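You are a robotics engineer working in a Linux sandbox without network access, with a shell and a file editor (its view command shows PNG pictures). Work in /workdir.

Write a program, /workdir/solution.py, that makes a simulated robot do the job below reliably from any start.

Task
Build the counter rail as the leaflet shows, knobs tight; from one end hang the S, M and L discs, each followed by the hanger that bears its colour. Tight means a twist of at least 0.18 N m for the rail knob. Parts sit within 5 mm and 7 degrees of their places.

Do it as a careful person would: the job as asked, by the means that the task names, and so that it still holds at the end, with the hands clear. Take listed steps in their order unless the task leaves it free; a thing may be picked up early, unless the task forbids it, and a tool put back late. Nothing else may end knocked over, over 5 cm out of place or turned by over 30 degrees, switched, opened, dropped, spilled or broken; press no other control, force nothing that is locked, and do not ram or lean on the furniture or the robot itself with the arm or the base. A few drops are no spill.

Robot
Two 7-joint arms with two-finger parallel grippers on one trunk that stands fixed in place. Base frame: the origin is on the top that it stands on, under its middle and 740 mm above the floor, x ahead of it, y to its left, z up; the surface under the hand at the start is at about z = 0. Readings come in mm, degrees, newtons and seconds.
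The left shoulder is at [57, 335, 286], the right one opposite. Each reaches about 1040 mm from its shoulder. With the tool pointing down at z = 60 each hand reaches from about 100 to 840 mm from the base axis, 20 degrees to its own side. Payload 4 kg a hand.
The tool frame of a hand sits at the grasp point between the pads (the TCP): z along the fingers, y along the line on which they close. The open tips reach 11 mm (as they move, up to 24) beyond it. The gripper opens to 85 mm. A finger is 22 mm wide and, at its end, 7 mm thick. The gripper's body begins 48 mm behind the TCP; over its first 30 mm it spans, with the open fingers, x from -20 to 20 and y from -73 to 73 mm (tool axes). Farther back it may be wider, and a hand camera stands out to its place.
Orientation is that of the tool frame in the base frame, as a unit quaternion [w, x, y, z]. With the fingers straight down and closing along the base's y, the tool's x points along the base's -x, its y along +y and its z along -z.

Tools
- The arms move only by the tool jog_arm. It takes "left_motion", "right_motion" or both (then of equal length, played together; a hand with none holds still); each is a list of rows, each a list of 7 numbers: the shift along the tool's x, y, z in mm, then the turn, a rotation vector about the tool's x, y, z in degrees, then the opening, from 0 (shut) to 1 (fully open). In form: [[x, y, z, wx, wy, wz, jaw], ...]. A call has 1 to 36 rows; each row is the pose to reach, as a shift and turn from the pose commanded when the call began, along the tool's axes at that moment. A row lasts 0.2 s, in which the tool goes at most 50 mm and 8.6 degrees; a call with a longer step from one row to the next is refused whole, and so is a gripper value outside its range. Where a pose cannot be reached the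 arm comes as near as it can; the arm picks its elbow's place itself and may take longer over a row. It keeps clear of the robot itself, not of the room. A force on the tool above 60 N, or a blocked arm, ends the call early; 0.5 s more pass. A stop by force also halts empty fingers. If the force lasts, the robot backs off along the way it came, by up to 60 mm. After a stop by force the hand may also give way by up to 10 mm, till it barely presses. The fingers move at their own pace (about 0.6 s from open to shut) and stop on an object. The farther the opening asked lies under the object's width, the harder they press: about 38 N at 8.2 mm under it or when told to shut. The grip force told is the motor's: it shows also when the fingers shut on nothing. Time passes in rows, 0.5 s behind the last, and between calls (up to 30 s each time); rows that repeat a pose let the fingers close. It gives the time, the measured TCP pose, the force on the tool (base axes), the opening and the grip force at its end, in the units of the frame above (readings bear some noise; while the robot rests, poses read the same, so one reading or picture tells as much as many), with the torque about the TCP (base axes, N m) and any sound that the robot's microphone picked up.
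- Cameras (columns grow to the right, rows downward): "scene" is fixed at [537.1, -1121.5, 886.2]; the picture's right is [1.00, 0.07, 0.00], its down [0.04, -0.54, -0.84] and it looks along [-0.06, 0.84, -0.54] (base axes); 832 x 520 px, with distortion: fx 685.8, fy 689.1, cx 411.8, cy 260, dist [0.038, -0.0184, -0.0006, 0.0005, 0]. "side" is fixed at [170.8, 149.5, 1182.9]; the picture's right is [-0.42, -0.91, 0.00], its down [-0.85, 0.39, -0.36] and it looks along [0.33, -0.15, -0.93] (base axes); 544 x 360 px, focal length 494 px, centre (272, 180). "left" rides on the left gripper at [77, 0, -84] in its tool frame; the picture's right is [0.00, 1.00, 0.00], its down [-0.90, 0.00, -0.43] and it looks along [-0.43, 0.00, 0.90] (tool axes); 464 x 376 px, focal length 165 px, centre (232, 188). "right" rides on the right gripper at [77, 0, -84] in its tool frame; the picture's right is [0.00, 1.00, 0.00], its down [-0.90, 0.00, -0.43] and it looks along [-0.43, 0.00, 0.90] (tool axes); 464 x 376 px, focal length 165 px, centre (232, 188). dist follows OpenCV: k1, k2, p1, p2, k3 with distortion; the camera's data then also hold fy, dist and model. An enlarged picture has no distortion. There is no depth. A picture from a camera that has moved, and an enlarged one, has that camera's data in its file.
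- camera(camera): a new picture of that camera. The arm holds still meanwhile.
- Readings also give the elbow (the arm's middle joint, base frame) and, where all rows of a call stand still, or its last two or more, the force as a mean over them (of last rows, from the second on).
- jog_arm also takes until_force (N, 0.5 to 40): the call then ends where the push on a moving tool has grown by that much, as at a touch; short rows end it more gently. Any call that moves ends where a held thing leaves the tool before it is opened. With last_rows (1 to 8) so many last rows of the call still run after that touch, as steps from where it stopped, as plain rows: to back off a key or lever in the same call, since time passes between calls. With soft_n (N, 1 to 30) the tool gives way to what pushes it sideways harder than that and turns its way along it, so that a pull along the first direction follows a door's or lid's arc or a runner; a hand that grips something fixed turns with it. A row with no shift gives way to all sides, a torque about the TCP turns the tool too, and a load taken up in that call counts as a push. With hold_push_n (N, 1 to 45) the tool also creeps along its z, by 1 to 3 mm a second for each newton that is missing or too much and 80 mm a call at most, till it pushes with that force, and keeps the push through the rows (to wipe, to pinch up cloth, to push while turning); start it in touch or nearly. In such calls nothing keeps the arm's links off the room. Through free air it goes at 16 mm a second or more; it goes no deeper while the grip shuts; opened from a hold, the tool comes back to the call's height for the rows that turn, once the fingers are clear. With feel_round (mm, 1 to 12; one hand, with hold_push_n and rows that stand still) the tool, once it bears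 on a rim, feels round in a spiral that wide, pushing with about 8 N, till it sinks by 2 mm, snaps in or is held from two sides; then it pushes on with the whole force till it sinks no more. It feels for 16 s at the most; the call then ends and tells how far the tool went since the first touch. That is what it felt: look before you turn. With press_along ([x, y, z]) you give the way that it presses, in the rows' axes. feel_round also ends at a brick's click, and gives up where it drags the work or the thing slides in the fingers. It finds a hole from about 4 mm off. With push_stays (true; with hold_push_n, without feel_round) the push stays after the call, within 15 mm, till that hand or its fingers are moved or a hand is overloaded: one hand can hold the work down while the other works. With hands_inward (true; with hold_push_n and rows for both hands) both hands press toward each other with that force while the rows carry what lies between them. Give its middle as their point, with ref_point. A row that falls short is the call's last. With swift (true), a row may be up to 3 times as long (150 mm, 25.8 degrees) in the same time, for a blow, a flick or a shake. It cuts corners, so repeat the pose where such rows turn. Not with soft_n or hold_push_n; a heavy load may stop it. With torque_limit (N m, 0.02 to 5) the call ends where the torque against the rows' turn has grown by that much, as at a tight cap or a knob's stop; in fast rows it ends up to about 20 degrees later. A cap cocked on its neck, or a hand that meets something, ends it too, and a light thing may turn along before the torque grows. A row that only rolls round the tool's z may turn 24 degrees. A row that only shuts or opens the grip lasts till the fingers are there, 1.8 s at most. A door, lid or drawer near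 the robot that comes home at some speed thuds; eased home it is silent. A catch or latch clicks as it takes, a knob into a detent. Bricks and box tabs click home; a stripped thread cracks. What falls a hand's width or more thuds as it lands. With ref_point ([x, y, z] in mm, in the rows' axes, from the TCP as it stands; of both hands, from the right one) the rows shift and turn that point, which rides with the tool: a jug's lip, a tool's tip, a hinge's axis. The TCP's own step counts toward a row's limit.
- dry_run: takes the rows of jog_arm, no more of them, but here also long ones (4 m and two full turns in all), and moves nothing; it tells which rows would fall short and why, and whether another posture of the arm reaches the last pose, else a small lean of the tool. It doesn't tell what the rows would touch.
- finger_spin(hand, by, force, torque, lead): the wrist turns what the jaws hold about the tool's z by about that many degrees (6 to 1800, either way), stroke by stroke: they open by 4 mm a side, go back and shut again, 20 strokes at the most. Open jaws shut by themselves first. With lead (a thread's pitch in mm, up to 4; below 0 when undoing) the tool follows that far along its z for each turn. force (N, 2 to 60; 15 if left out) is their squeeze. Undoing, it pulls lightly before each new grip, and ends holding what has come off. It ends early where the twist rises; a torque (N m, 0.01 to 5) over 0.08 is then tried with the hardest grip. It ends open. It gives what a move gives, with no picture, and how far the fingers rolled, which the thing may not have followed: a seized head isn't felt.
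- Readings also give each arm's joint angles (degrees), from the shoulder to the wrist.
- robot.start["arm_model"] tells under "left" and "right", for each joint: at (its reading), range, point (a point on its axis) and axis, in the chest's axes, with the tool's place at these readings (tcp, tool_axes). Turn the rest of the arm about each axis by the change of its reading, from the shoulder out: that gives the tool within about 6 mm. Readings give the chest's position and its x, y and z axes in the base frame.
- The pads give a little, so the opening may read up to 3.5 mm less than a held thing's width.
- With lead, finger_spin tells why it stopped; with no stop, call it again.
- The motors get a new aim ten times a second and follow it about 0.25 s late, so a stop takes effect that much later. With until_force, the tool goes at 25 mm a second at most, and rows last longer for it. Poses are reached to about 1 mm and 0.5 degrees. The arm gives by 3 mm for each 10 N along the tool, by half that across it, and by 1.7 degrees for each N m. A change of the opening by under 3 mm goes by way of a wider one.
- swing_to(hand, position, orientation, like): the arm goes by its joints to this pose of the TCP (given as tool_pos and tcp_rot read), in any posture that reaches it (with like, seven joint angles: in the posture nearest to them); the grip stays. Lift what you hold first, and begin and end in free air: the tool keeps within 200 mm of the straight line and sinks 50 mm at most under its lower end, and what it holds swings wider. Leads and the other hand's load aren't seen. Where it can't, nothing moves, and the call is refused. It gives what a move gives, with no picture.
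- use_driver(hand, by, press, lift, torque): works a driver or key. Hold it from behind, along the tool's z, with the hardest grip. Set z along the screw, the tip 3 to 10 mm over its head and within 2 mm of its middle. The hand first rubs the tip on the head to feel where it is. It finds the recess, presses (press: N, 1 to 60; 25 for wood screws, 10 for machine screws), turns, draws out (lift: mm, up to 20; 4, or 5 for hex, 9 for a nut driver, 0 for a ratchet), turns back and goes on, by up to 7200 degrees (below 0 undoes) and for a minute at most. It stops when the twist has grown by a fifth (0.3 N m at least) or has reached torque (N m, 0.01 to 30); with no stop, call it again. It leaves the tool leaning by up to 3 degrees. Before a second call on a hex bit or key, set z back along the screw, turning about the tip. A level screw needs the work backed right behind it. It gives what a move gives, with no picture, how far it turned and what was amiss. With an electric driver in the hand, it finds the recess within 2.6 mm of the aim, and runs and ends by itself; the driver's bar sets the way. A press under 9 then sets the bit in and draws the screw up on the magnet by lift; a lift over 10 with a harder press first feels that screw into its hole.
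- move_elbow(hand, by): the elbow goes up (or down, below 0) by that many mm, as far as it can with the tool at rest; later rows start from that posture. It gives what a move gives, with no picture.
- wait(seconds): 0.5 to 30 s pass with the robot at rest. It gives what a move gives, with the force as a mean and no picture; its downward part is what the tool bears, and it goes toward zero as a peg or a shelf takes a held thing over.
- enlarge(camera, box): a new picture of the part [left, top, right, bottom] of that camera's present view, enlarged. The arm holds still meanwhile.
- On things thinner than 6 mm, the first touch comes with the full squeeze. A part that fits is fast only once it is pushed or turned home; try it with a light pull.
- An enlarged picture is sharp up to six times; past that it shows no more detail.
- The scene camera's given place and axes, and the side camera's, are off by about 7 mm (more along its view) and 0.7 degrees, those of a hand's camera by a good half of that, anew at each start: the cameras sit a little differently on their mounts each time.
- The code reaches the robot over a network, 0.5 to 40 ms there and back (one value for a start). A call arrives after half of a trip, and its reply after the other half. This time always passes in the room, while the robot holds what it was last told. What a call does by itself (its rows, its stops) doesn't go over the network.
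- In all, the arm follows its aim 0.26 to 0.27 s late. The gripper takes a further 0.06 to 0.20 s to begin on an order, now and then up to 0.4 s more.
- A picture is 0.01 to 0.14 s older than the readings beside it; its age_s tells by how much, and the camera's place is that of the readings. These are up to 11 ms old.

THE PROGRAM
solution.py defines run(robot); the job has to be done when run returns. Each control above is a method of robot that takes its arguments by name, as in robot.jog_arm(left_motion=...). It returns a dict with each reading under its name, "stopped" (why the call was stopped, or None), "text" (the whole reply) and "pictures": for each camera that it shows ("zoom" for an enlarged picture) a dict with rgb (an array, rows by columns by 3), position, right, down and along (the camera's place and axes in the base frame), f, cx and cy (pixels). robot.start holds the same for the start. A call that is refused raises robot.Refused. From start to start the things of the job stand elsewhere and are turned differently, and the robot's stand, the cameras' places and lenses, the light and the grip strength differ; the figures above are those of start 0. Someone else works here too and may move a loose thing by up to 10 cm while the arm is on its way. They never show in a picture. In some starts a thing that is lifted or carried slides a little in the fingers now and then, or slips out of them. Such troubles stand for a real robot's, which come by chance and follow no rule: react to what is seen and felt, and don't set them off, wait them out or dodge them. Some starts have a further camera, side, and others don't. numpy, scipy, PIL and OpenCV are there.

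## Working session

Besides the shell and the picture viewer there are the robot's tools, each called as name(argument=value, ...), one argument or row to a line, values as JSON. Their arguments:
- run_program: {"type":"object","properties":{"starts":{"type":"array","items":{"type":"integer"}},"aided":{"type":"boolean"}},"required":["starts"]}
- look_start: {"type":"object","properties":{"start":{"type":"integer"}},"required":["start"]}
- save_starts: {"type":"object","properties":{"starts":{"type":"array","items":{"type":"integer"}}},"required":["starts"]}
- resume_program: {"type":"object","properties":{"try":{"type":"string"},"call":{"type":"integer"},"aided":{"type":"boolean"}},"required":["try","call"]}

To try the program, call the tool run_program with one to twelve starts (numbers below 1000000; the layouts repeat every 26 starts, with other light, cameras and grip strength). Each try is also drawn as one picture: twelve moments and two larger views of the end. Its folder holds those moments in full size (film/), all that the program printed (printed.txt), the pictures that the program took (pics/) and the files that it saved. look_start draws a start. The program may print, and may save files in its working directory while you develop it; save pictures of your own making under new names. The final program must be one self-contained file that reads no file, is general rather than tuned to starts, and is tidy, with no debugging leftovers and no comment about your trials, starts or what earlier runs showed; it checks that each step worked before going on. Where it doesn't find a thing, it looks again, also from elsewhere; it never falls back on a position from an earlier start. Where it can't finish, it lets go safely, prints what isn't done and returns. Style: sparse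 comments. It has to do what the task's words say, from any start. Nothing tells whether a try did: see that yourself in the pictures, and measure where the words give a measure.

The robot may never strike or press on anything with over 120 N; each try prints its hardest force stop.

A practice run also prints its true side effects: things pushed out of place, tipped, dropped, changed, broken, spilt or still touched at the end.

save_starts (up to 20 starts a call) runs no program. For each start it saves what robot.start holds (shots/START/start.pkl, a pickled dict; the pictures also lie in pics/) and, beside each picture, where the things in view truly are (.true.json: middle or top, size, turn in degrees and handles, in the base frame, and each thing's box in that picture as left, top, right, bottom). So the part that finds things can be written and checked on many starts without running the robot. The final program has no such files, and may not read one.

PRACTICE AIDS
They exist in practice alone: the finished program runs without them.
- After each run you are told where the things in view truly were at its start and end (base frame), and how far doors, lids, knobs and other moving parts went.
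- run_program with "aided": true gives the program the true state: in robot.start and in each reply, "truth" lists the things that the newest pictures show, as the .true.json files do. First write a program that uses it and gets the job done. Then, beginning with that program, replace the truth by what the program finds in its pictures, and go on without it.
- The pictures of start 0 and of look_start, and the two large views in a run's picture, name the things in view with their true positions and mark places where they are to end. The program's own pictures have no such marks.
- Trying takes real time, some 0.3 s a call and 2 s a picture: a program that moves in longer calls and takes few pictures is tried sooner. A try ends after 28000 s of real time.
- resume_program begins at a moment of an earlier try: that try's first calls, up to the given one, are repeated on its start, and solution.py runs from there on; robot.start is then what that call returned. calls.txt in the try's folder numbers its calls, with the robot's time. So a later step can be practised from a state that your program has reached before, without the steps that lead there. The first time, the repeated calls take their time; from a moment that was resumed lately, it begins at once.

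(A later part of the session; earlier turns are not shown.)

```bash
cd /workdir; ls; wc -l src/*.py dev/*.py; cat mk.sh; cat src/a_base.py src/b_shapes.py
```

```text
dev
mk.sh
pics
pics.bin
runs
shots
solution.py
src
src_v1
start0
survey.py
    88 src/a_base.py
   164 src/b_shapes.py
   218 src/b_sight.py
    82 src/b_survey.py
   193 src/c_hand.py
   189 src/d_parts.py
   665 src/e_job.py
     7 dev/a1.py
   126 dev/base0.py
     3 dev/cfg.py
   117 dev/collect_job.py
    12 dev/collect_view.py
    62 dev/drop1.py
    62 dev/drop2.py
    37 dev/e1.py
   133 dev/e10.py
   139 dev/e11.py
   167 dev/e12.py
    47 dev/e2.py
    33 dev/e3.py
    23 dev/e4.py
    51 dev/e5.py
     9 dev/e6.py
    52 dev/e7.py
    40 dev/e8.py
    43 dev/e9.py
     3 dev/ed.py
    13 dev/first.py
    29 dev/hpath.py
    17 dev/ink.py
    30 dev/keep.py
    23 dev/meet.py
    83 dev/mock.py
    16 dev/mont.py
     6 dev/multi.py
    37 dev/off.py
    34 dev/off2.py
    18 dev/p1.py
     6 dev/r2.py
    27 dev/rect.py
    36 dev/rs.py
     6 dev/scores.py
     6 dev/show.py
    12 dev/slips.py
    19 dev/stat.py
     5 dev/sv.py
    28 dev/t1.py
     9 dev/t10.py
    11 dev/t11.py
    11 dev/t12.py
    20 dev/t13.py
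    18 dev/t2.py
     8 dev/t3.py
    14 dev/t4.py
    17 dev/t5.py
    13 dev/t6.py
    10 dev/t7.py
    14 dev/t8.py
    32 dev/t9.py
    47 dev/trace.py
    68 dev/vis0.py
  3508 total
cd /workdir; cat src/a_base.py src/b_shapes.py src/b_sight.py src/b_survey.py src/c_hand.py src/d_parts.py src/e_job.py "$@" > solution.py; python -c "import ast;exec(open('solution.py').read())" && wc -l solution.py
"""Builds the counter rail, then hangs the size discs and the hangers on it.

The left hand mounts; the right hand gives a second view, and helps to regrasp what has been dropped.
Poses are 4x4 matrices, in mm and degrees.
"""
import collections
import contextlib
import dataclasses
import functools
import itertools

import cv2
import numpy as np
from scipy import ndimage
from scipy.spatial import cKDTree
from scipy.spatial.distance import cdist
from scipy.spatial.transform import Rotation


class Trouble(Exception):
    """A step did not go as planned."""


# Geometry

def shift(x=0.0, y=0.0, z=0.0):
    T = np.eye(4)
    T[:3, 3] = x, y, z
    return T


def turn(x=0.0, y=0.0, z=0.0):
    T = np.eye(4)
    T[:3, :3] = Rotation.from_rotvec([x, y, z], degrees=True).as_matrix()
    return T


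def placed(T, point):
    T = T.copy()
    T[:3, 3] = point
    return T


def at_height(T, z):
    return placed(T, [*T[:2, 3], z])


def aligned(a, b):
    """The least turn that takes the direction a to b."""
    return turn(*Rotation.align_vectors([b], [a])[0].as_rotvec(degrees=True))


def nudged(T, step):
    """T shifted and turned about its own origin, along the base's axes."""
    return placed(turn(*step[3:]) @ T, T[:3, 3] + step[:3])


def between(A, B):
    """The step that nudges A to B."""
    return np.r_[B[:3, 3] - A[:3, 3], Rotation.from_matrix(B[:3, :3] @ A[:3, :3].T).as_rotvec(degrees=True)]


def apply(T, points):
    return np.asarray(points, float) @ T[:3, :3].T + T[:3, 3]


def unit(v):
    return v / np.maximum(np.linalg.norm(v, axis=-1, keepdims=True), 1e-9)


def angle(a, b):
    return np.degrees(np.arccos(np.clip(unit(a) @ unit(b), -1, 1)))


def wrap(degrees):
    return (degrees + 180) % 360 - 180


def heading(T):
    return np.degrees(np.arctan2(T[1, 0] - T[0, 1], T[0, 0] + T[1, 1]))


def down(yaw):
    return turn(z=yaw) @ turn(y=180)


inv, norm = np.linalg.inv, np.linalg.norm
UP = np.array([0, 0, 1.0])


# Shapes

def skin(rings, hollow=False):
    """Samples the edges of a surface given as rings of points: (point, two facet normals, length) per row."""
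    rings = np.asarray(rings, float)
    ahead = np.roll(rings, -1, 1)
    facets = unit(np.cross(ahead[:-1] - rings[1:], ahead[1:] - rings[:-1])) * (-1 if hollow else 1)
    middles = rings.mean(1)
    caps = [np.broadcast_to(unit(middles[a] - middles[b]), rings[:1].shape) for a, b in ((0, 1), (-1, -2))]
    capped = np.concatenate([caps[0], facets, caps[1]])
    edges = [(rings, ahead, capped[:-1], capped[1:]), (rings[:-1], rings[1:], np.roll(facets, 1, 1), facets)]
    a, b, n1, n2 = (np.vstack([edge[k].reshape(-1, 3) for edge in edges]) for k in range(4))
    length = norm(b - a, axis=1)
    counts = np.maximum(np.ceil(length / np.clip(length / 25, 2.5, 15)), 1).astype(int)
    row = np.repeat(np.arange(len(a)), counts)
    t = np.concatenate([(np.arange(n) + 0.5) / n for n in counts])[:, None]
    return np.c_[a[row] + (b - a)[row] * t, n1[row], n2[row], (length / counts)[row]]


def prism(outline, low, high, frame=np.eye(4), hollow=False):
    return skin([apply(frame, [(x, y, z) for x, y in outline]) for z in (low, high)], hollow)


def arc(radius, first=0, last=345, count=24):
    a = np.radians(np.linspace(first, last, count))
    return radius * np.c_[np.cos(a), np.sin(a)]


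def oblong(x, y):
    return [(x, y), (-x, y), (-x, -y), (x, -y)]


def lathe(profile):
    return skin([[(x, y, z) for x, y in arc(radius, 0, 350, 36)] for radius, z in profile])


def dense(line, step=5):
    line = np.asarray(line, float)
    return np.vstack([np.linspace(a, b, int(np.ceil(norm(b - a) / step)), endpoint=False) for a, b in zip(line, line[1:])] + [line[-1:]])


def wire(line, radius=3):
    along = unit(np.gradient(line, axis=0))
    across = np.cross(along, [1, 0, 0])
    return skin([p + np.outer(arc(radius, 0, 330, 12)[:, 0], [1, 0, 0]) + np.outer(arc(radius, 0, 330, 12)[:, 1], a) for p, a in zip(line, across)])


def grid(*axes):
    return np.array(list(itertools.product(*axes)), float)


FACING_X = turn(z=90) @ turn(x=90)
SOCKETS, NOTCHES = (-190, 190), (-125, -75, -25, 25, 75, 125)


class Shape:
    """`skins` are (ink, edges), fitted to pictures. `marks` are (ink, points, weight), for the search.
    `close_ups` are (point, size in mm) that are worth a picture. `twins` are lists of poses that look much the same
    from afar. `core` are the middles of 3 mm balls that hide what is behind them."""

    def __init__(self, skins, marks, close_ups, twins=(), core=np.zeros((0, 3))):
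        self.skins, self.marks, self.close_ups, self.twins, self.core = skins, marks, close_ups, twins, core
        points = np.vstack([edges[:, :3] for _, edges in skins] + [marks[0][1]])
        self.points = points[np.unique(np.round(points / 3), axis=0, return_index=True)[1]]

    def hides(self, points, eye):
        way = unit(eye - points)
        ahead = way @ self.core.T - (way * points).sum(1)[:, None]
        return ((ahead > 5) & (cdist(points, self.core, 'sqeuclidean') - ahead ** 2 < 2.8 ** 2)).any(1)


def foot_shape():
    frames = [prism(oblong(half, half), 40.9, 41, shift(x), hollow) for x in SOCKETS for half, hollow in ((14.1, False), (9.1, True))]
    rim = np.vstack([grid(range(-200, 201, 25), (-67, 67), [41]), grid((-230, 230), (-40, 0, 40), [41])])
    return Shape([('bright', np.vstack(frames))],
                 [('wood', grid(range(-210, 211, 30), (-45, -22, 22, 45), [41]), 1), ('wood', rim, -1)],
                 [((x, 0, 41), 80) for x in SOCKETS])


def upright_shape():
    body = np.vstack([prism(oblong(8, 8), -180, 0), prism(arc(3), 0, 31)])
    body[:, 9] *= np.where(body[:, 2] > -1, 4, 1)
    ends = [flip @ shift(z=z) for flip in (np.eye(4), shift(z=-165) @ turn(x=180)) for z in (0, -8, 8, -16, 16, -24, 24, -32, 32)]
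    return Shape([('any', body)],
                 [('metal', grid([0], [0], range(-175, 31, 10)), 1), ('plumb', grid((-7, 7), (-7, 7), range(-150, 0, 15)), 2)],
                 [((0, 0, 8), 70), ((0, 0, -120), 170)],
                 [[turn(z=a) for a in (0, 30, 60)], ends])


def bar_shape():
    top = [(x + dx, z) for x in NOTCHES[::-1] for dx, z in ((6.5, 10), (4, 7.5), (4, 3), (-4, 3), (-4, 7.5), (-6.5, 10))]
    pieces = [prism([(-180, -10), (180, -10), (180, 10), *top, (-180, 10)], -4, 4, turn(x=90))]
    pieces += [prism(arc(11), -10, 10, shift(x)) for x in SOCKETS] + [prism(arc(3.9), 9.9, 10, shift(x), True) for x in SOCKETS]
    body = np.vstack(pieces)
    body[:, 9] *= np.where(body[:, 9] < 5, 2, 0.5)
    marks = np.vstack([grid(range(-180, 181, 10), [0], [8]), grid((-197, -190, 190, 197), (-7, 7), [8])])
    return Shape([('any', body)], [('metal', marks, 1)], [((-150, 0, 5), 140), ((0, 0, 5), 170), ((150, 0, 5), 140)],
                 [[shift(z=z) @ turn(x=a) @ shift(z=-z) for a in range(0, 360, 30) for z in (0, 8, -8)],
                  [shift(x) @ turn(x=a) for x in (0, -7, 7, -14, 14, -50, 50) for a in (0, 180)]])


def knob_shape():
    profile = [(8.5, -14), (10.9, -11.6), (12.5, -9), (13.5, -5.5), (14, -2), (13.9, 2.5), (12.5, 6.8), (10, 10.5), (7.2, 12.7), (4, 14)]
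    ring = np.c_[arc(24, 0, 315, 8), np.zeros(8)]
    return Shape([('dark', lathe(0.985 * np.array(profile)))], [('dark', grid((-7, 7), (-7, 7), (-5, 5)), 1), ('dark', ring, -1)], [((0, 0, 0), 60)])


def disc_shape(colour):
    outline = [*arc(38, -78, 258, 56), (-4.5, -30), (-4.5, 6), (4.5, 6), (4.5, -30)]
    face = np.vstack([arc(33, -60, 240, 16), arc(20, -45, 225, 8)])
    return Shape([(colour, prism(outline, -2, 2, FACING_X))], [(colour, np.c_[np.zeros(24), face], 1)], [((0, 0, 0), 125)],
                 [[turn(x=a) for a in range(0, 360, 15)]])


def hanger_outline(span):
    return [(0, -65.5), (0.45 * span, -75.5), (span - 5, -102.5), (span, -113.5), (span - 7, -124.5), (0, -124.5)]


def hanger_shape(colour, span):
    half = hanger_outline(span)
    loop = half + [(-y, z) for y, z in half[-2::-1]]
    lines = [dense([(0, y, z) for y, z in line], step) for line, step in ((loop, 8), ([(0, -42), (0, -30.5), *arc(20, -30, 205, 20)], 4))]
    return Shape([('blue', np.vstack([wire(line) for line in lines])), (colour, prism(oblong(7, 7), -61.5, -43.5))],
                 [('blue', np.vstack(lines)[::2], 1), (colour, grid((-4, 4), (-4, 4), (-57, -48)), 0.8)],
                 [((0, 0, -20), 120), ((0, 0, -65), 320)],
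                 [[np.eye(4), turn(z=180)]],
                 np.vstack([dense(line, 3) for line in lines] + [grid((-4, 0, 4), (-4, 0, 4), range(-58, -45, 4))]))


FOOT, UPRIGHT, BAR, KNOB = foot_shape(), upright_shape(), bar_shape(), knob_shape()


def fingertips(width):
    return np.interp(width, [0, 28, 52, 70, 85], [24, 23.5, 21, 17, 11])


def gripper(width):
    """Boxes (low corner, high corner) that hold the hand, in the tool frame."""
    gap, tip = width / 2, fingertips(width)
    finger = [((-11, gap, tip - 38), (11, gap + 7.5, tip)), ((-13, gap + 6, tip - 38), (13, gap + 15, tip - 18)),
              ((-18, gap * 0.8 + 2, tip - 56), (18, gap * 0.8 + 38, tip - 38)), ((-19, gap * 0.4 + 4, -55), (19, gap * 0.4 + 56, tip - 56))]
    finger += [((a[0], -b[1], a[2]), (b[0], -a[1], b[2])) for a, b in finger]
    return np.array(finger + [((-20, -68, -80), (20, 68, -50)), ((-42, -46, -330), (42, 46, -80)), ((42, -24, -135), (98, 24, -88))])


def block(low, high, step=7):
    return grid(*[np.linspace(a, b, int((b - a) / step) + 2) for a, b in zip(low, high)])


@functools.cache
def hand_points(width):
    return np.vstack([block(low, high, max(7, min(high - low) / 4)) for low, high in gripper(width)])


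def inside(boxes, points, margin):
    low, high = boxes[:, 0] - margin, boxes[:, 1] + margin
    near = points[((points > low.min(0)) & (points < high.max(0))).all(1), None]
    return ((near > low) & (near < high)).all(2).any()


def corners(boxes):
    return boxes[:, list(itertools.product((0, 1), repeat=3)), range(3)].reshape(-1, 3)
```

```bash
cd /workdir; cat src/b_sight.py src/b_survey.py
```

```text
# Sight

TINTS = {'blue': (-0.5, -0.5, 1), 'green': (-0.7, 1, -0.3), 'red': (1, -0.7, -0.3), 'yellow': (0.4, 0.6, -1), 'dark': (-1, -0.5, 0)}


def ramp(value, zero, one):
    return np.clip((value - zero) / (one - zero), 0, 1)


def sample(image, pixels):
    flat = np.clip(pixels - 0.5, -5, 5000).astype(np.float32)
    return cv2.remap(image, flat[..., 0], flat[..., 1], cv2.INTER_LINEAR, borderMode=cv2.BORDER_REPLICATE)


class View:
    """A picture with its camera, and with the hands as they stood."""

    def __init__(self, picture, hands, owner=None):
        self.f, self.centre = float(picture['f']), np.float32([picture['cx'], picture['cy']])
        self.picture, self.size, self.owner = picture['rgb'], picture['rgb'].shape[1::-1], owner
        self.given = shift(*picture['position'])
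        self.given[:3, :3] = Rotation.from_matrix(np.c_[picture['right'], picture['down'], picture['along']]).as_matrix()
        if owner:
            self.given = placed(self.given @ inv(CAMERA), owner.read('tool_pos')) @ CAMERA
        self.blockers = [(inv(hand.pose()), gripper(hand.read('gripper_width'))[:-1 if hand is owner else None]) for hand in hands]

    def frame(self):
        return self.given @ self.owner.mount if self.owner else self.given

    def rgb(self):
        return cv2.GaussianBlur(np.float32(self.picture), (0, 0), 0.7) * np.float32(self.owner.balance if self.owner else 1) + 4

    def project(self, points):
        to_camera = inv(self.frame()).astype(points.dtype)
        local = points @ to_camera[:3, :3].T + to_camera[:3, 3]
        return self.centre + self.f * local[..., :2] / np.maximum(local[..., 2:], 1)

    def sees(self, points):
        pixels = self.project(points)
        seen = ((pixels > 3) & (pixels < np.array(self.size) - 3)).all(-1)
        for to_tool, boxes in self.blockers:
            eye = apply(to_tool, self.frame()[:3, 3])
            ray = apply(to_tool, points[seen]) - eye + 1e-6
            t = (boxes[:, :, None] - eye) / ray
            enter, leave = t.min(1).max(-1), t.max(1).min(-1)
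            seen[seen] = ~((enter < leave) & (leave > 0) & (enter < 1 - 4 / norm(ray, axis=1))).any(0)
        return seen

    def clear(self):
        """1 where the picture shows the room, 0 at its rim and on the hands."""
        rows, columns = np.mgrid[2:self.size[1]:4, 2:self.size[0]:4]
        rays = np.dstack([(np.dstack([columns, rows]) - self.centre) / self.f, np.ones(rows.shape)])
        return cv2.resize(self.sees(apply(self.frame(), 2000 * rays)).astype(np.float32), self.size)

    def ink(self, name):
        """How much each pixel looks like that material, from 0 to 1."""
        rgb = self.rgb()
        r, g, b = cv2.split(rgb)
        hue, saturation, value = cv2.split(cv2.cvtColor(rgb, cv2.COLOR_RGB2HSV))
        hue, light = hue - 360 * (hue > 180), np.log(value * (1 - saturation))
        return {
            'blue': lambda: ramp(1 - np.maximum(r, g) / b, 0.08, 0.4),
            'green': lambda: ramp(1 - np.maximum(r, b) / g, 0.06, 0.4),
            'red': lambda: ramp(saturation, 0.5, 0.7) * ramp(abs(hue), 14, 8),
            'yellow': lambda: ramp(saturation, 0.55, 0.8) * ramp(abs(hue - 50), 20, 12),
            'wood': lambda: ramp(saturation, 0.15, 0.3) * ramp(abs(hue - 13), 17, 10),
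            'dark': lambda: ramp(value / np.percentile(value, 85), 0.7, 0.35) * ramp(r - b, 55, 25),
            'metal': lambda: ramp(cv2.morphologyEx(light, cv2.MORPH_TOPHAT, np.ones((31, 31), np.uint8)), 0.15, 0.45) * ramp(saturation, 0.3, 0.15),
            'plumb': self.plumb,
        }[name]().astype(np.float32)

    def plumb(self):
        """Edges that could be upright lines."""
        rows, columns = np.indices(self.size[::-1])
        x, y, z = self.frame()[2, :3]
        way, slope = unit(np.dstack([x * self.f - z * (columns - self.centre[0]), y * self.f - z * (rows - self.centre[1])])), self.slope('any')
        return ramp(abs(slope[..., 0] * way[..., 1] - slope[..., 1] * way[..., 0]) - 3 * abs((slope * way).sum(-1)), 0.03, 0.15)

    @functools.lru_cache(maxsize=44)
    def slope(self, name):
        """The gradient toward that material; for 'any', that of whichever of brightness and warmth changes most."""
        rgb, gate = self.rgb(), 1
        light = np.log(rgb + 10)
        if name == 'any':
            layers = [light[..., 0] * 5, light[..., 2] * 5, (light[..., 0] - light[..., 2]) * 9]
        elif name == 'bright':
            layers = [light.min(2) * 1.5]
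        else:
            layers = [rgb @ np.float32(TINTS[name]) * float(3 / np.percentile(rgb, 85))]
            gate = cv2.dilate(self.ink(name), np.ones((7, 7), np.uint8))[..., None]
        slopes = np.array([np.stack(np.gradient(cv2.GaussianBlur(layer, (0, 0), 0.8))[::-1], -1) for layer in layers])
        return gate * np.take_along_axis(slopes, norm(slopes, axis=-1).argmax(0)[None, ..., None], 0)[0]

    def match(self, shape, pose, reach):
        """Pairs the shape's outline with edges up to `reach` mm away. Rows: point, outward way, offset, pixel size,
        edge strength, length."""
        eye, rows = apply(inv(pose), self.frame()[:3, 3]), [np.zeros((0, 10))]
        for ink, edges in shape.skins:
            sight = eye - edges[:, :3]
            front1, front2 = (edges[:, 3:6] * sight).sum(1), (edges[:, 6:9] * sight).sum(1)
            keep = front1 * front2 < 0
            if ink == 'any':
                keep |= (front1 > 0) & (front2 > 0) & ((edges[:, 3:6] * edges[:, 6:9]).sum(1) < 0.8)
            keep[keep] = self.sees(apply(pose, edges[keep, :3])) & ~shape.hides(edges[keep, :3], eye)
            if not keep.any():
                continue
            edges, sight, front1, front2 = edges[keep], sight[keep], front1[keep, None], front2[keep, None]
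            points = apply(pose, edges[:, :3])
            outward = unit((edges[:, 3:6] * front2 - edges[:, 6:9] * front1) * np.sign(front2 - front1)) @ pose[:3, :3].T
            pixels = self.project(points)
            step = self.project(points + 0.1 * outward) - pixels
            size, way = 0.1 / np.maximum(norm(step, axis=1), 1e-3), unit(step)
            span = reach + 1.5 * size[:, None]
            offsets = np.linspace(-1, 1, int(np.clip(2.5 * np.median(span / size[:, None]), 9, 90))) * span
            slope = sample(self.slope(ink), pixels[:, None] + (offsets / size[:, None])[..., None] * way[:, None])
            across = -(slope * way[:, None]).sum(-1)
            aslant = abs(slope[..., 0] * way[:, None, 1] - slope[..., 1] * way[:, None, 0])
            strength = np.maximum((abs(across) if ink == 'any' else across) - 0.7 * aslant, 0)
            before, here, after = strength[:, :-2], strength[:, 1:-1], strength[:, 2:]
            peaks = (here >= before) * (here > after) * here / (here + 0.05)
            best = np.arange(len(points)), (peaks * np.exp(-(offsets[:, 1:-1] / span) ** 2)).argmax(1)
            fraction = (after - before)[best] / np.maximum(2 * (2 * here - before - after)[best], 1e-6)
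            offset = offsets[:, 1:-1][best] + np.clip(fraction, -0.5, 0.5) * (offsets[:, 1] - offsets[:, 0])
            length = edges[:, 9] * norm(np.cross(unit(np.cross(edges[:, 3:6], edges[:, 6:9])), unit(sight)), axis=1)
            rows.append(np.c_[points, outward, offset, size, peaks[best], length])
        return np.vstack(rows)


def equations(rows, origin):
    """What matched edges say about a step of the shape: (Jacobian, offsets, weights)."""
    jacobian = np.c_[rows[:, 3:6], np.radians(np.cross(rows[:, :3] - origin, rows[:, 3:6]))]
    return jacobian, rows[:, 6], rows[:, 8] ** 2 * rows[:, 9] / (0.3 + rows[:, 7]) ** 2 / 10


def solve(jacobian, offsets, weights, slack, spread, pull=0):
    """Robust least squares; `spread` is how far each unknown is expected to stray, `pull` where to."""
    step, stiffness = np.zeros(jacobian.shape[1]), 1 / np.asarray(spread, float) ** 2
    for _ in range(3):
        w = weights / (1 + ((offsets - jacobian @ step) / slack) ** 2)
        step = np.linalg.solve((jacobian.T * w) @ jacobian + np.diag(stiffness), jacobian.T @ (w * offsets) + stiffness * pull)
    return step


def support(shape, pose, views):
    """The share of the visible outline that lies on edges."""
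    rows = np.vstack([view.match(shape, pose, 0.8) for view in views])
    weights = rows[:, 9] / (0.3 + rows[:, 7])
    return (weights * rows[:, 8] * np.exp(-(rows[:, 6] / (0.45 + 0.8 * rows[:, 7])) ** 2)).sum() / (weights.sum() + 8)


def refine(shape, pose, views, spread, axes, reaches=(5, 4, 3, 2, 1.3, 0.8)):
    """`spread` is how far the pose may be off, along and about `axes`. The outline may also swell a little."""
    guess, basis = pose, np.kron(np.eye(2), axes[:3, :3])
    for reach in reaches:
        rows = np.vstack([view.match(shape, pose, reach) for view in views])
        jacobian, offsets, weights = equations(rows, pose[:3, 3])
        step = solve(np.c_[jacobian @ basis, np.ones(len(rows))], offsets, weights, reach / 2.5 + 0.4 * rows[:, 7],
                     [*spread, 0.15], np.r_[between(pose, guess) @ basis, 0])
        pose = nudged(pose, basis @ step[:6])
    return pose


def fit(shape, guesses, views, spread, axes=np.eye(4)):
    """The best pose near any of the guesses, with its support. The first guess has the benefit of the doubt."""
    poses = [refine(shape, guess, views, spread, axes) for guess in guesses]
    scores = np.array([support(shape, pose, views) for pose in poses])
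    best = np.argmax(scores * np.r_[1.06, np.ones(len(poses) - 1)])
    return poses[best], scores[best]


def scattered(pose, spread, count, axes=np.eye(4)):
    """The pose, and guesses strewn round it."""
    steps = np.random.default_rng(0).normal(size=(count, 6)) * spread @ np.kron(np.eye(2), axes[:3, :3].T)
    return [pose] + [nudged(pose, step) for step in steps]


def settle(shape, pose, views, spread, twins=()):
    """Fits a rough pose, trying its twins and then its surroundings for as long as that helps."""
    for _ in range(3):
        last = pose
        for choices in twins:
            pose, _ = fit(shape, [pose @ twin for twin in choices], views, spread)
        pose, score = fit(shape, scattered(pose, np.array(spread) / 1.5, 6), views, spread)
        if norm(pose[:3, 3] - last[:3, 3]) < 1.5:
            break
    return pose, score


def calibrate(hands, foot, views):
    """Finds the foot and how the hand cameras sit on their mounts, from views of the sockets."""
    poses = [fit(FOOT, [shift(x, y) @ foot for x, y, _ in grid((0, -14, -7, 7, 14), (0, -14, -7, 7, 14), [0])],
                 [view], (30, 30, 0.1, 0.01, 0.01, 0.01)) for view in views]
    views, poses = zip(*[(view, pose) for view, (pose, score) in zip(views, poses) if score > 0.4] or [((), ())])
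    if any(sum(getattr(view, 'owner', None) is hand for view in views) < 4 for hand in hands):
        raise Trouble('the sockets were not seen often enough')
    seen_as = [inv(view.frame()) @ pose for view, pose in zip(views, poses)]
    for reach in (8, 6, 4, 2, 1.3, 0.8, 0.8):
        blocks = []
        for view, relative in zip(views, seen_as):
            pose = view.frame() @ relative if reach > 3 else foot
            rows = view.match(FOOT, pose, min(reach, 2))
            points = apply(foot @ inv(pose), rows[:, :3])
            rows[:, 6] += ((rows[:, :3] - points) * rows[:, 3:6]).sum(1)
            jacobian, offsets, weights = equations(rows, foot[:3, 3])
            by_camera = -equations(rows, view.frame()[:3, 3])[0] @ np.kron(np.eye(2), view.frame()[:3, :3])
            blocks.append(np.c_[jacobian, *(by_camera * (view.owner is hand) for hand in hands), offsets, weights])
        system = np.vstack(blocks)
        pull = np.concatenate([np.zeros(6)] + [between(hand.mount, np.eye(4)) for hand in hands])
        step = solve(system[:, :-2], *system[:, -2:].T, reach if reach > 3 else reach / 2,
                     [30, 30, 5, 1e-4, 1e-4, 5] + [4, 4, 4, 0.6, 0.6, 0.6] * len(hands), pull)
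        foot = nudged(foot, step[:6])
        for hand, own in zip(hands, step[6:].reshape(-1, 6)):
            hand.mount = hand.mount @ shift(*own[:3]) @ turn(*own[3:])
    if support(FOOT, foot, views) < 0.55:
        raise Trouble('the views of the sockets do not agree')
    return foot


class Survey:
    """Where each material is in the space over the table, as far as the views agree on it."""
    CELL, SIZE, CORNER = 6, (210, 135, 44), (-630, -240, 0)

    def __init__(self, views, frame, inks):
        self.views, self.frame, self.region = views, frame @ shift(*self.CORNER), True
        floor = np.float32(apply(self.frame, grid(*map(range, self.SIZE[:2]), [0]) * self.CELL)).reshape(*self.SIZE[:2], 3)
        totals = np.zeros((len(inks) + 1, *self.SIZE), np.float32)
        for view in views:
            width, clear = 2 * int(view.f / 150 * (view.owner is not None)) + 1, view.clear()
            layers = np.dstack([cv2.dilate(view.ink(ink), np.ones((width, width), np.uint8)) * clear for ink in inks] + [clear])
            for level in range(self.SIZE[2]):
                totals[..., level] += sample(layers, view.project(floor + np.float32(UP * level * self.CELL))).transpose(2, 0, 1)
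        totals[:-1] /= totals[-1] + 1.5
        self.volumes = dict(zip(inks, np.square(totals, out=totals)))
        for ink in {'metal', 'dark', 'plumb'} & set(inks):
            flanks = ((7, 7, 1), (1, 7, 7), (7, 1, 7))[:3 if ink == 'plumb' else 1]
            self.volumes[ink] -= np.max([ndimage.grey_opening(self.volumes[ink], size) for size in flanks], axis=0)

    def keep_to_board(self):
        x, y, _ = (index * self.CELL + corner for index, corner in zip(np.indices(self.SIZE, sparse=True), self.CORNER))
        self.region = (abs(x) < 450) & (y < 125)

    def discount(self, earlier):
        """Leaves what is new since an earlier survey."""
        for ink, volume in self.volumes.items():
            np.maximum(volume - ndimage.maximum_filter(earlier.volumes[ink], 3), 0, out=volume)

    def cells(self, points):
        index = np.round(apply(inv(self.frame), points) / self.CELL).astype(int)
        return tuple(np.clip(index[..., k], 0, n - 1) for k, n in enumerate(self.SIZE))

    def erase(self, shape, pose):
        mask = np.zeros(self.SIZE, bool)
        mask[self.cells(apply(pose, shape.points))] = True
        mask = ndimage.binary_dilation(mask, iterations=2)
        for volume in self.volumes.values():
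            volume[mask] = 0

    def search(self, shape, height=None, count=12):
        """Likely (pose, score) of the shape: random poses climb toward its materials. With `height` it stands upright there."""
        rng, n, middle = np.random.default_rng(0), 2400, shape.points.mean(0)
        ink, points, _ = shape.marks[0]
        weights = sum(self.volumes[ink] for ink, _, weight in shape.marks if weight > 0).astype(float) ** 3 * self.region + 1e-12
        if height is not None:
            levels = np.arange(self.SIZE[2]) * self.CELL - height
            weights *= (levels > points[:, 2].min() - 5) & (levels < points[:, 2].max() + 5)
        seeds = np.unravel_index(rng.choice(weights.size, n, p=weights.ravel() / weights.sum()), self.SIZE)
        pivots, spots = points[rng.integers(len(points), size=n)], apply(self.frame, np.transpose(seeds) * self.CELL)
        turnable, movable = np.ones((2, 3)) if height is None else (UP, 1 - UP)
        if height is not None:
            spots[:, 2] = self.frame[2, 3] + height + pivots[:, 2]
        turns = Rotation.from_quat(rng.normal(size=(n, 4)) * [*turnable, 1])

        def score(turns, spots):
            total = 0
            for ink, points, weight in shape.marks:
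                world = (points - pivots[:, None]) @ turns.as_matrix().transpose(0, 2, 1) + spots[:, None]
                total += weight * (volumes[ink][self.cells(world)] * (world[..., 2] > self.frame[2, 3] - 4)).mean(1)
            return total

        for blur, keep in ((1.5, 900), (0.8, 500), (0.4, 500)):
            volumes = {ink: ndimage.gaussian_filter(self.volumes[ink] * self.region, blur) for ink, _, _ in shape.marks}
            scores = score(turns, spots)
            for _ in range(40):
                jolt = rng.normal(size=(2, *spots.shape)) * blur * rng.uniform(0.1, 1, (2, len(spots), 1)) ** 2
                tried = Rotation.from_rotvec(0.4 * jolt[0] * turnable) * turns, spots + 10 * jolt[1] * movable
                better = np.maximum(scores, score(*tried))
                won, scores = (better > scores)[:, None], better
                turns, spots = Rotation.from_quat(np.where(won, tried[0].as_quat(), turns.as_quat())), np.where(won, tried[1], spots)
            order, crowds = np.argsort(-scores), collections.defaultdict(itertools.count)
            places = ((turns.apply(middle - pivots) + spots) // 50)[order]
            best = order[[next(crowds[tuple(place)]) < keep / 15 for place in places]][:keep]
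            turns, spots, pivots, scores = turns[best], spots[best], pivots[best], scores[best]
        found = []
        for rotation, spot, pivot, merit in zip(turns, spots, pivots, scores):
            pose = shift(*spot) @ turn(*rotation.as_rotvec(degrees=True)) @ shift(*-pivot)
            if len(found) < count and merit >= 0.45 * scores[0] and all(norm(apply(pose, middle) - apply(other, middle)) > 20 for other, _ in found):
                found.append((pose, merit))
        return found
```

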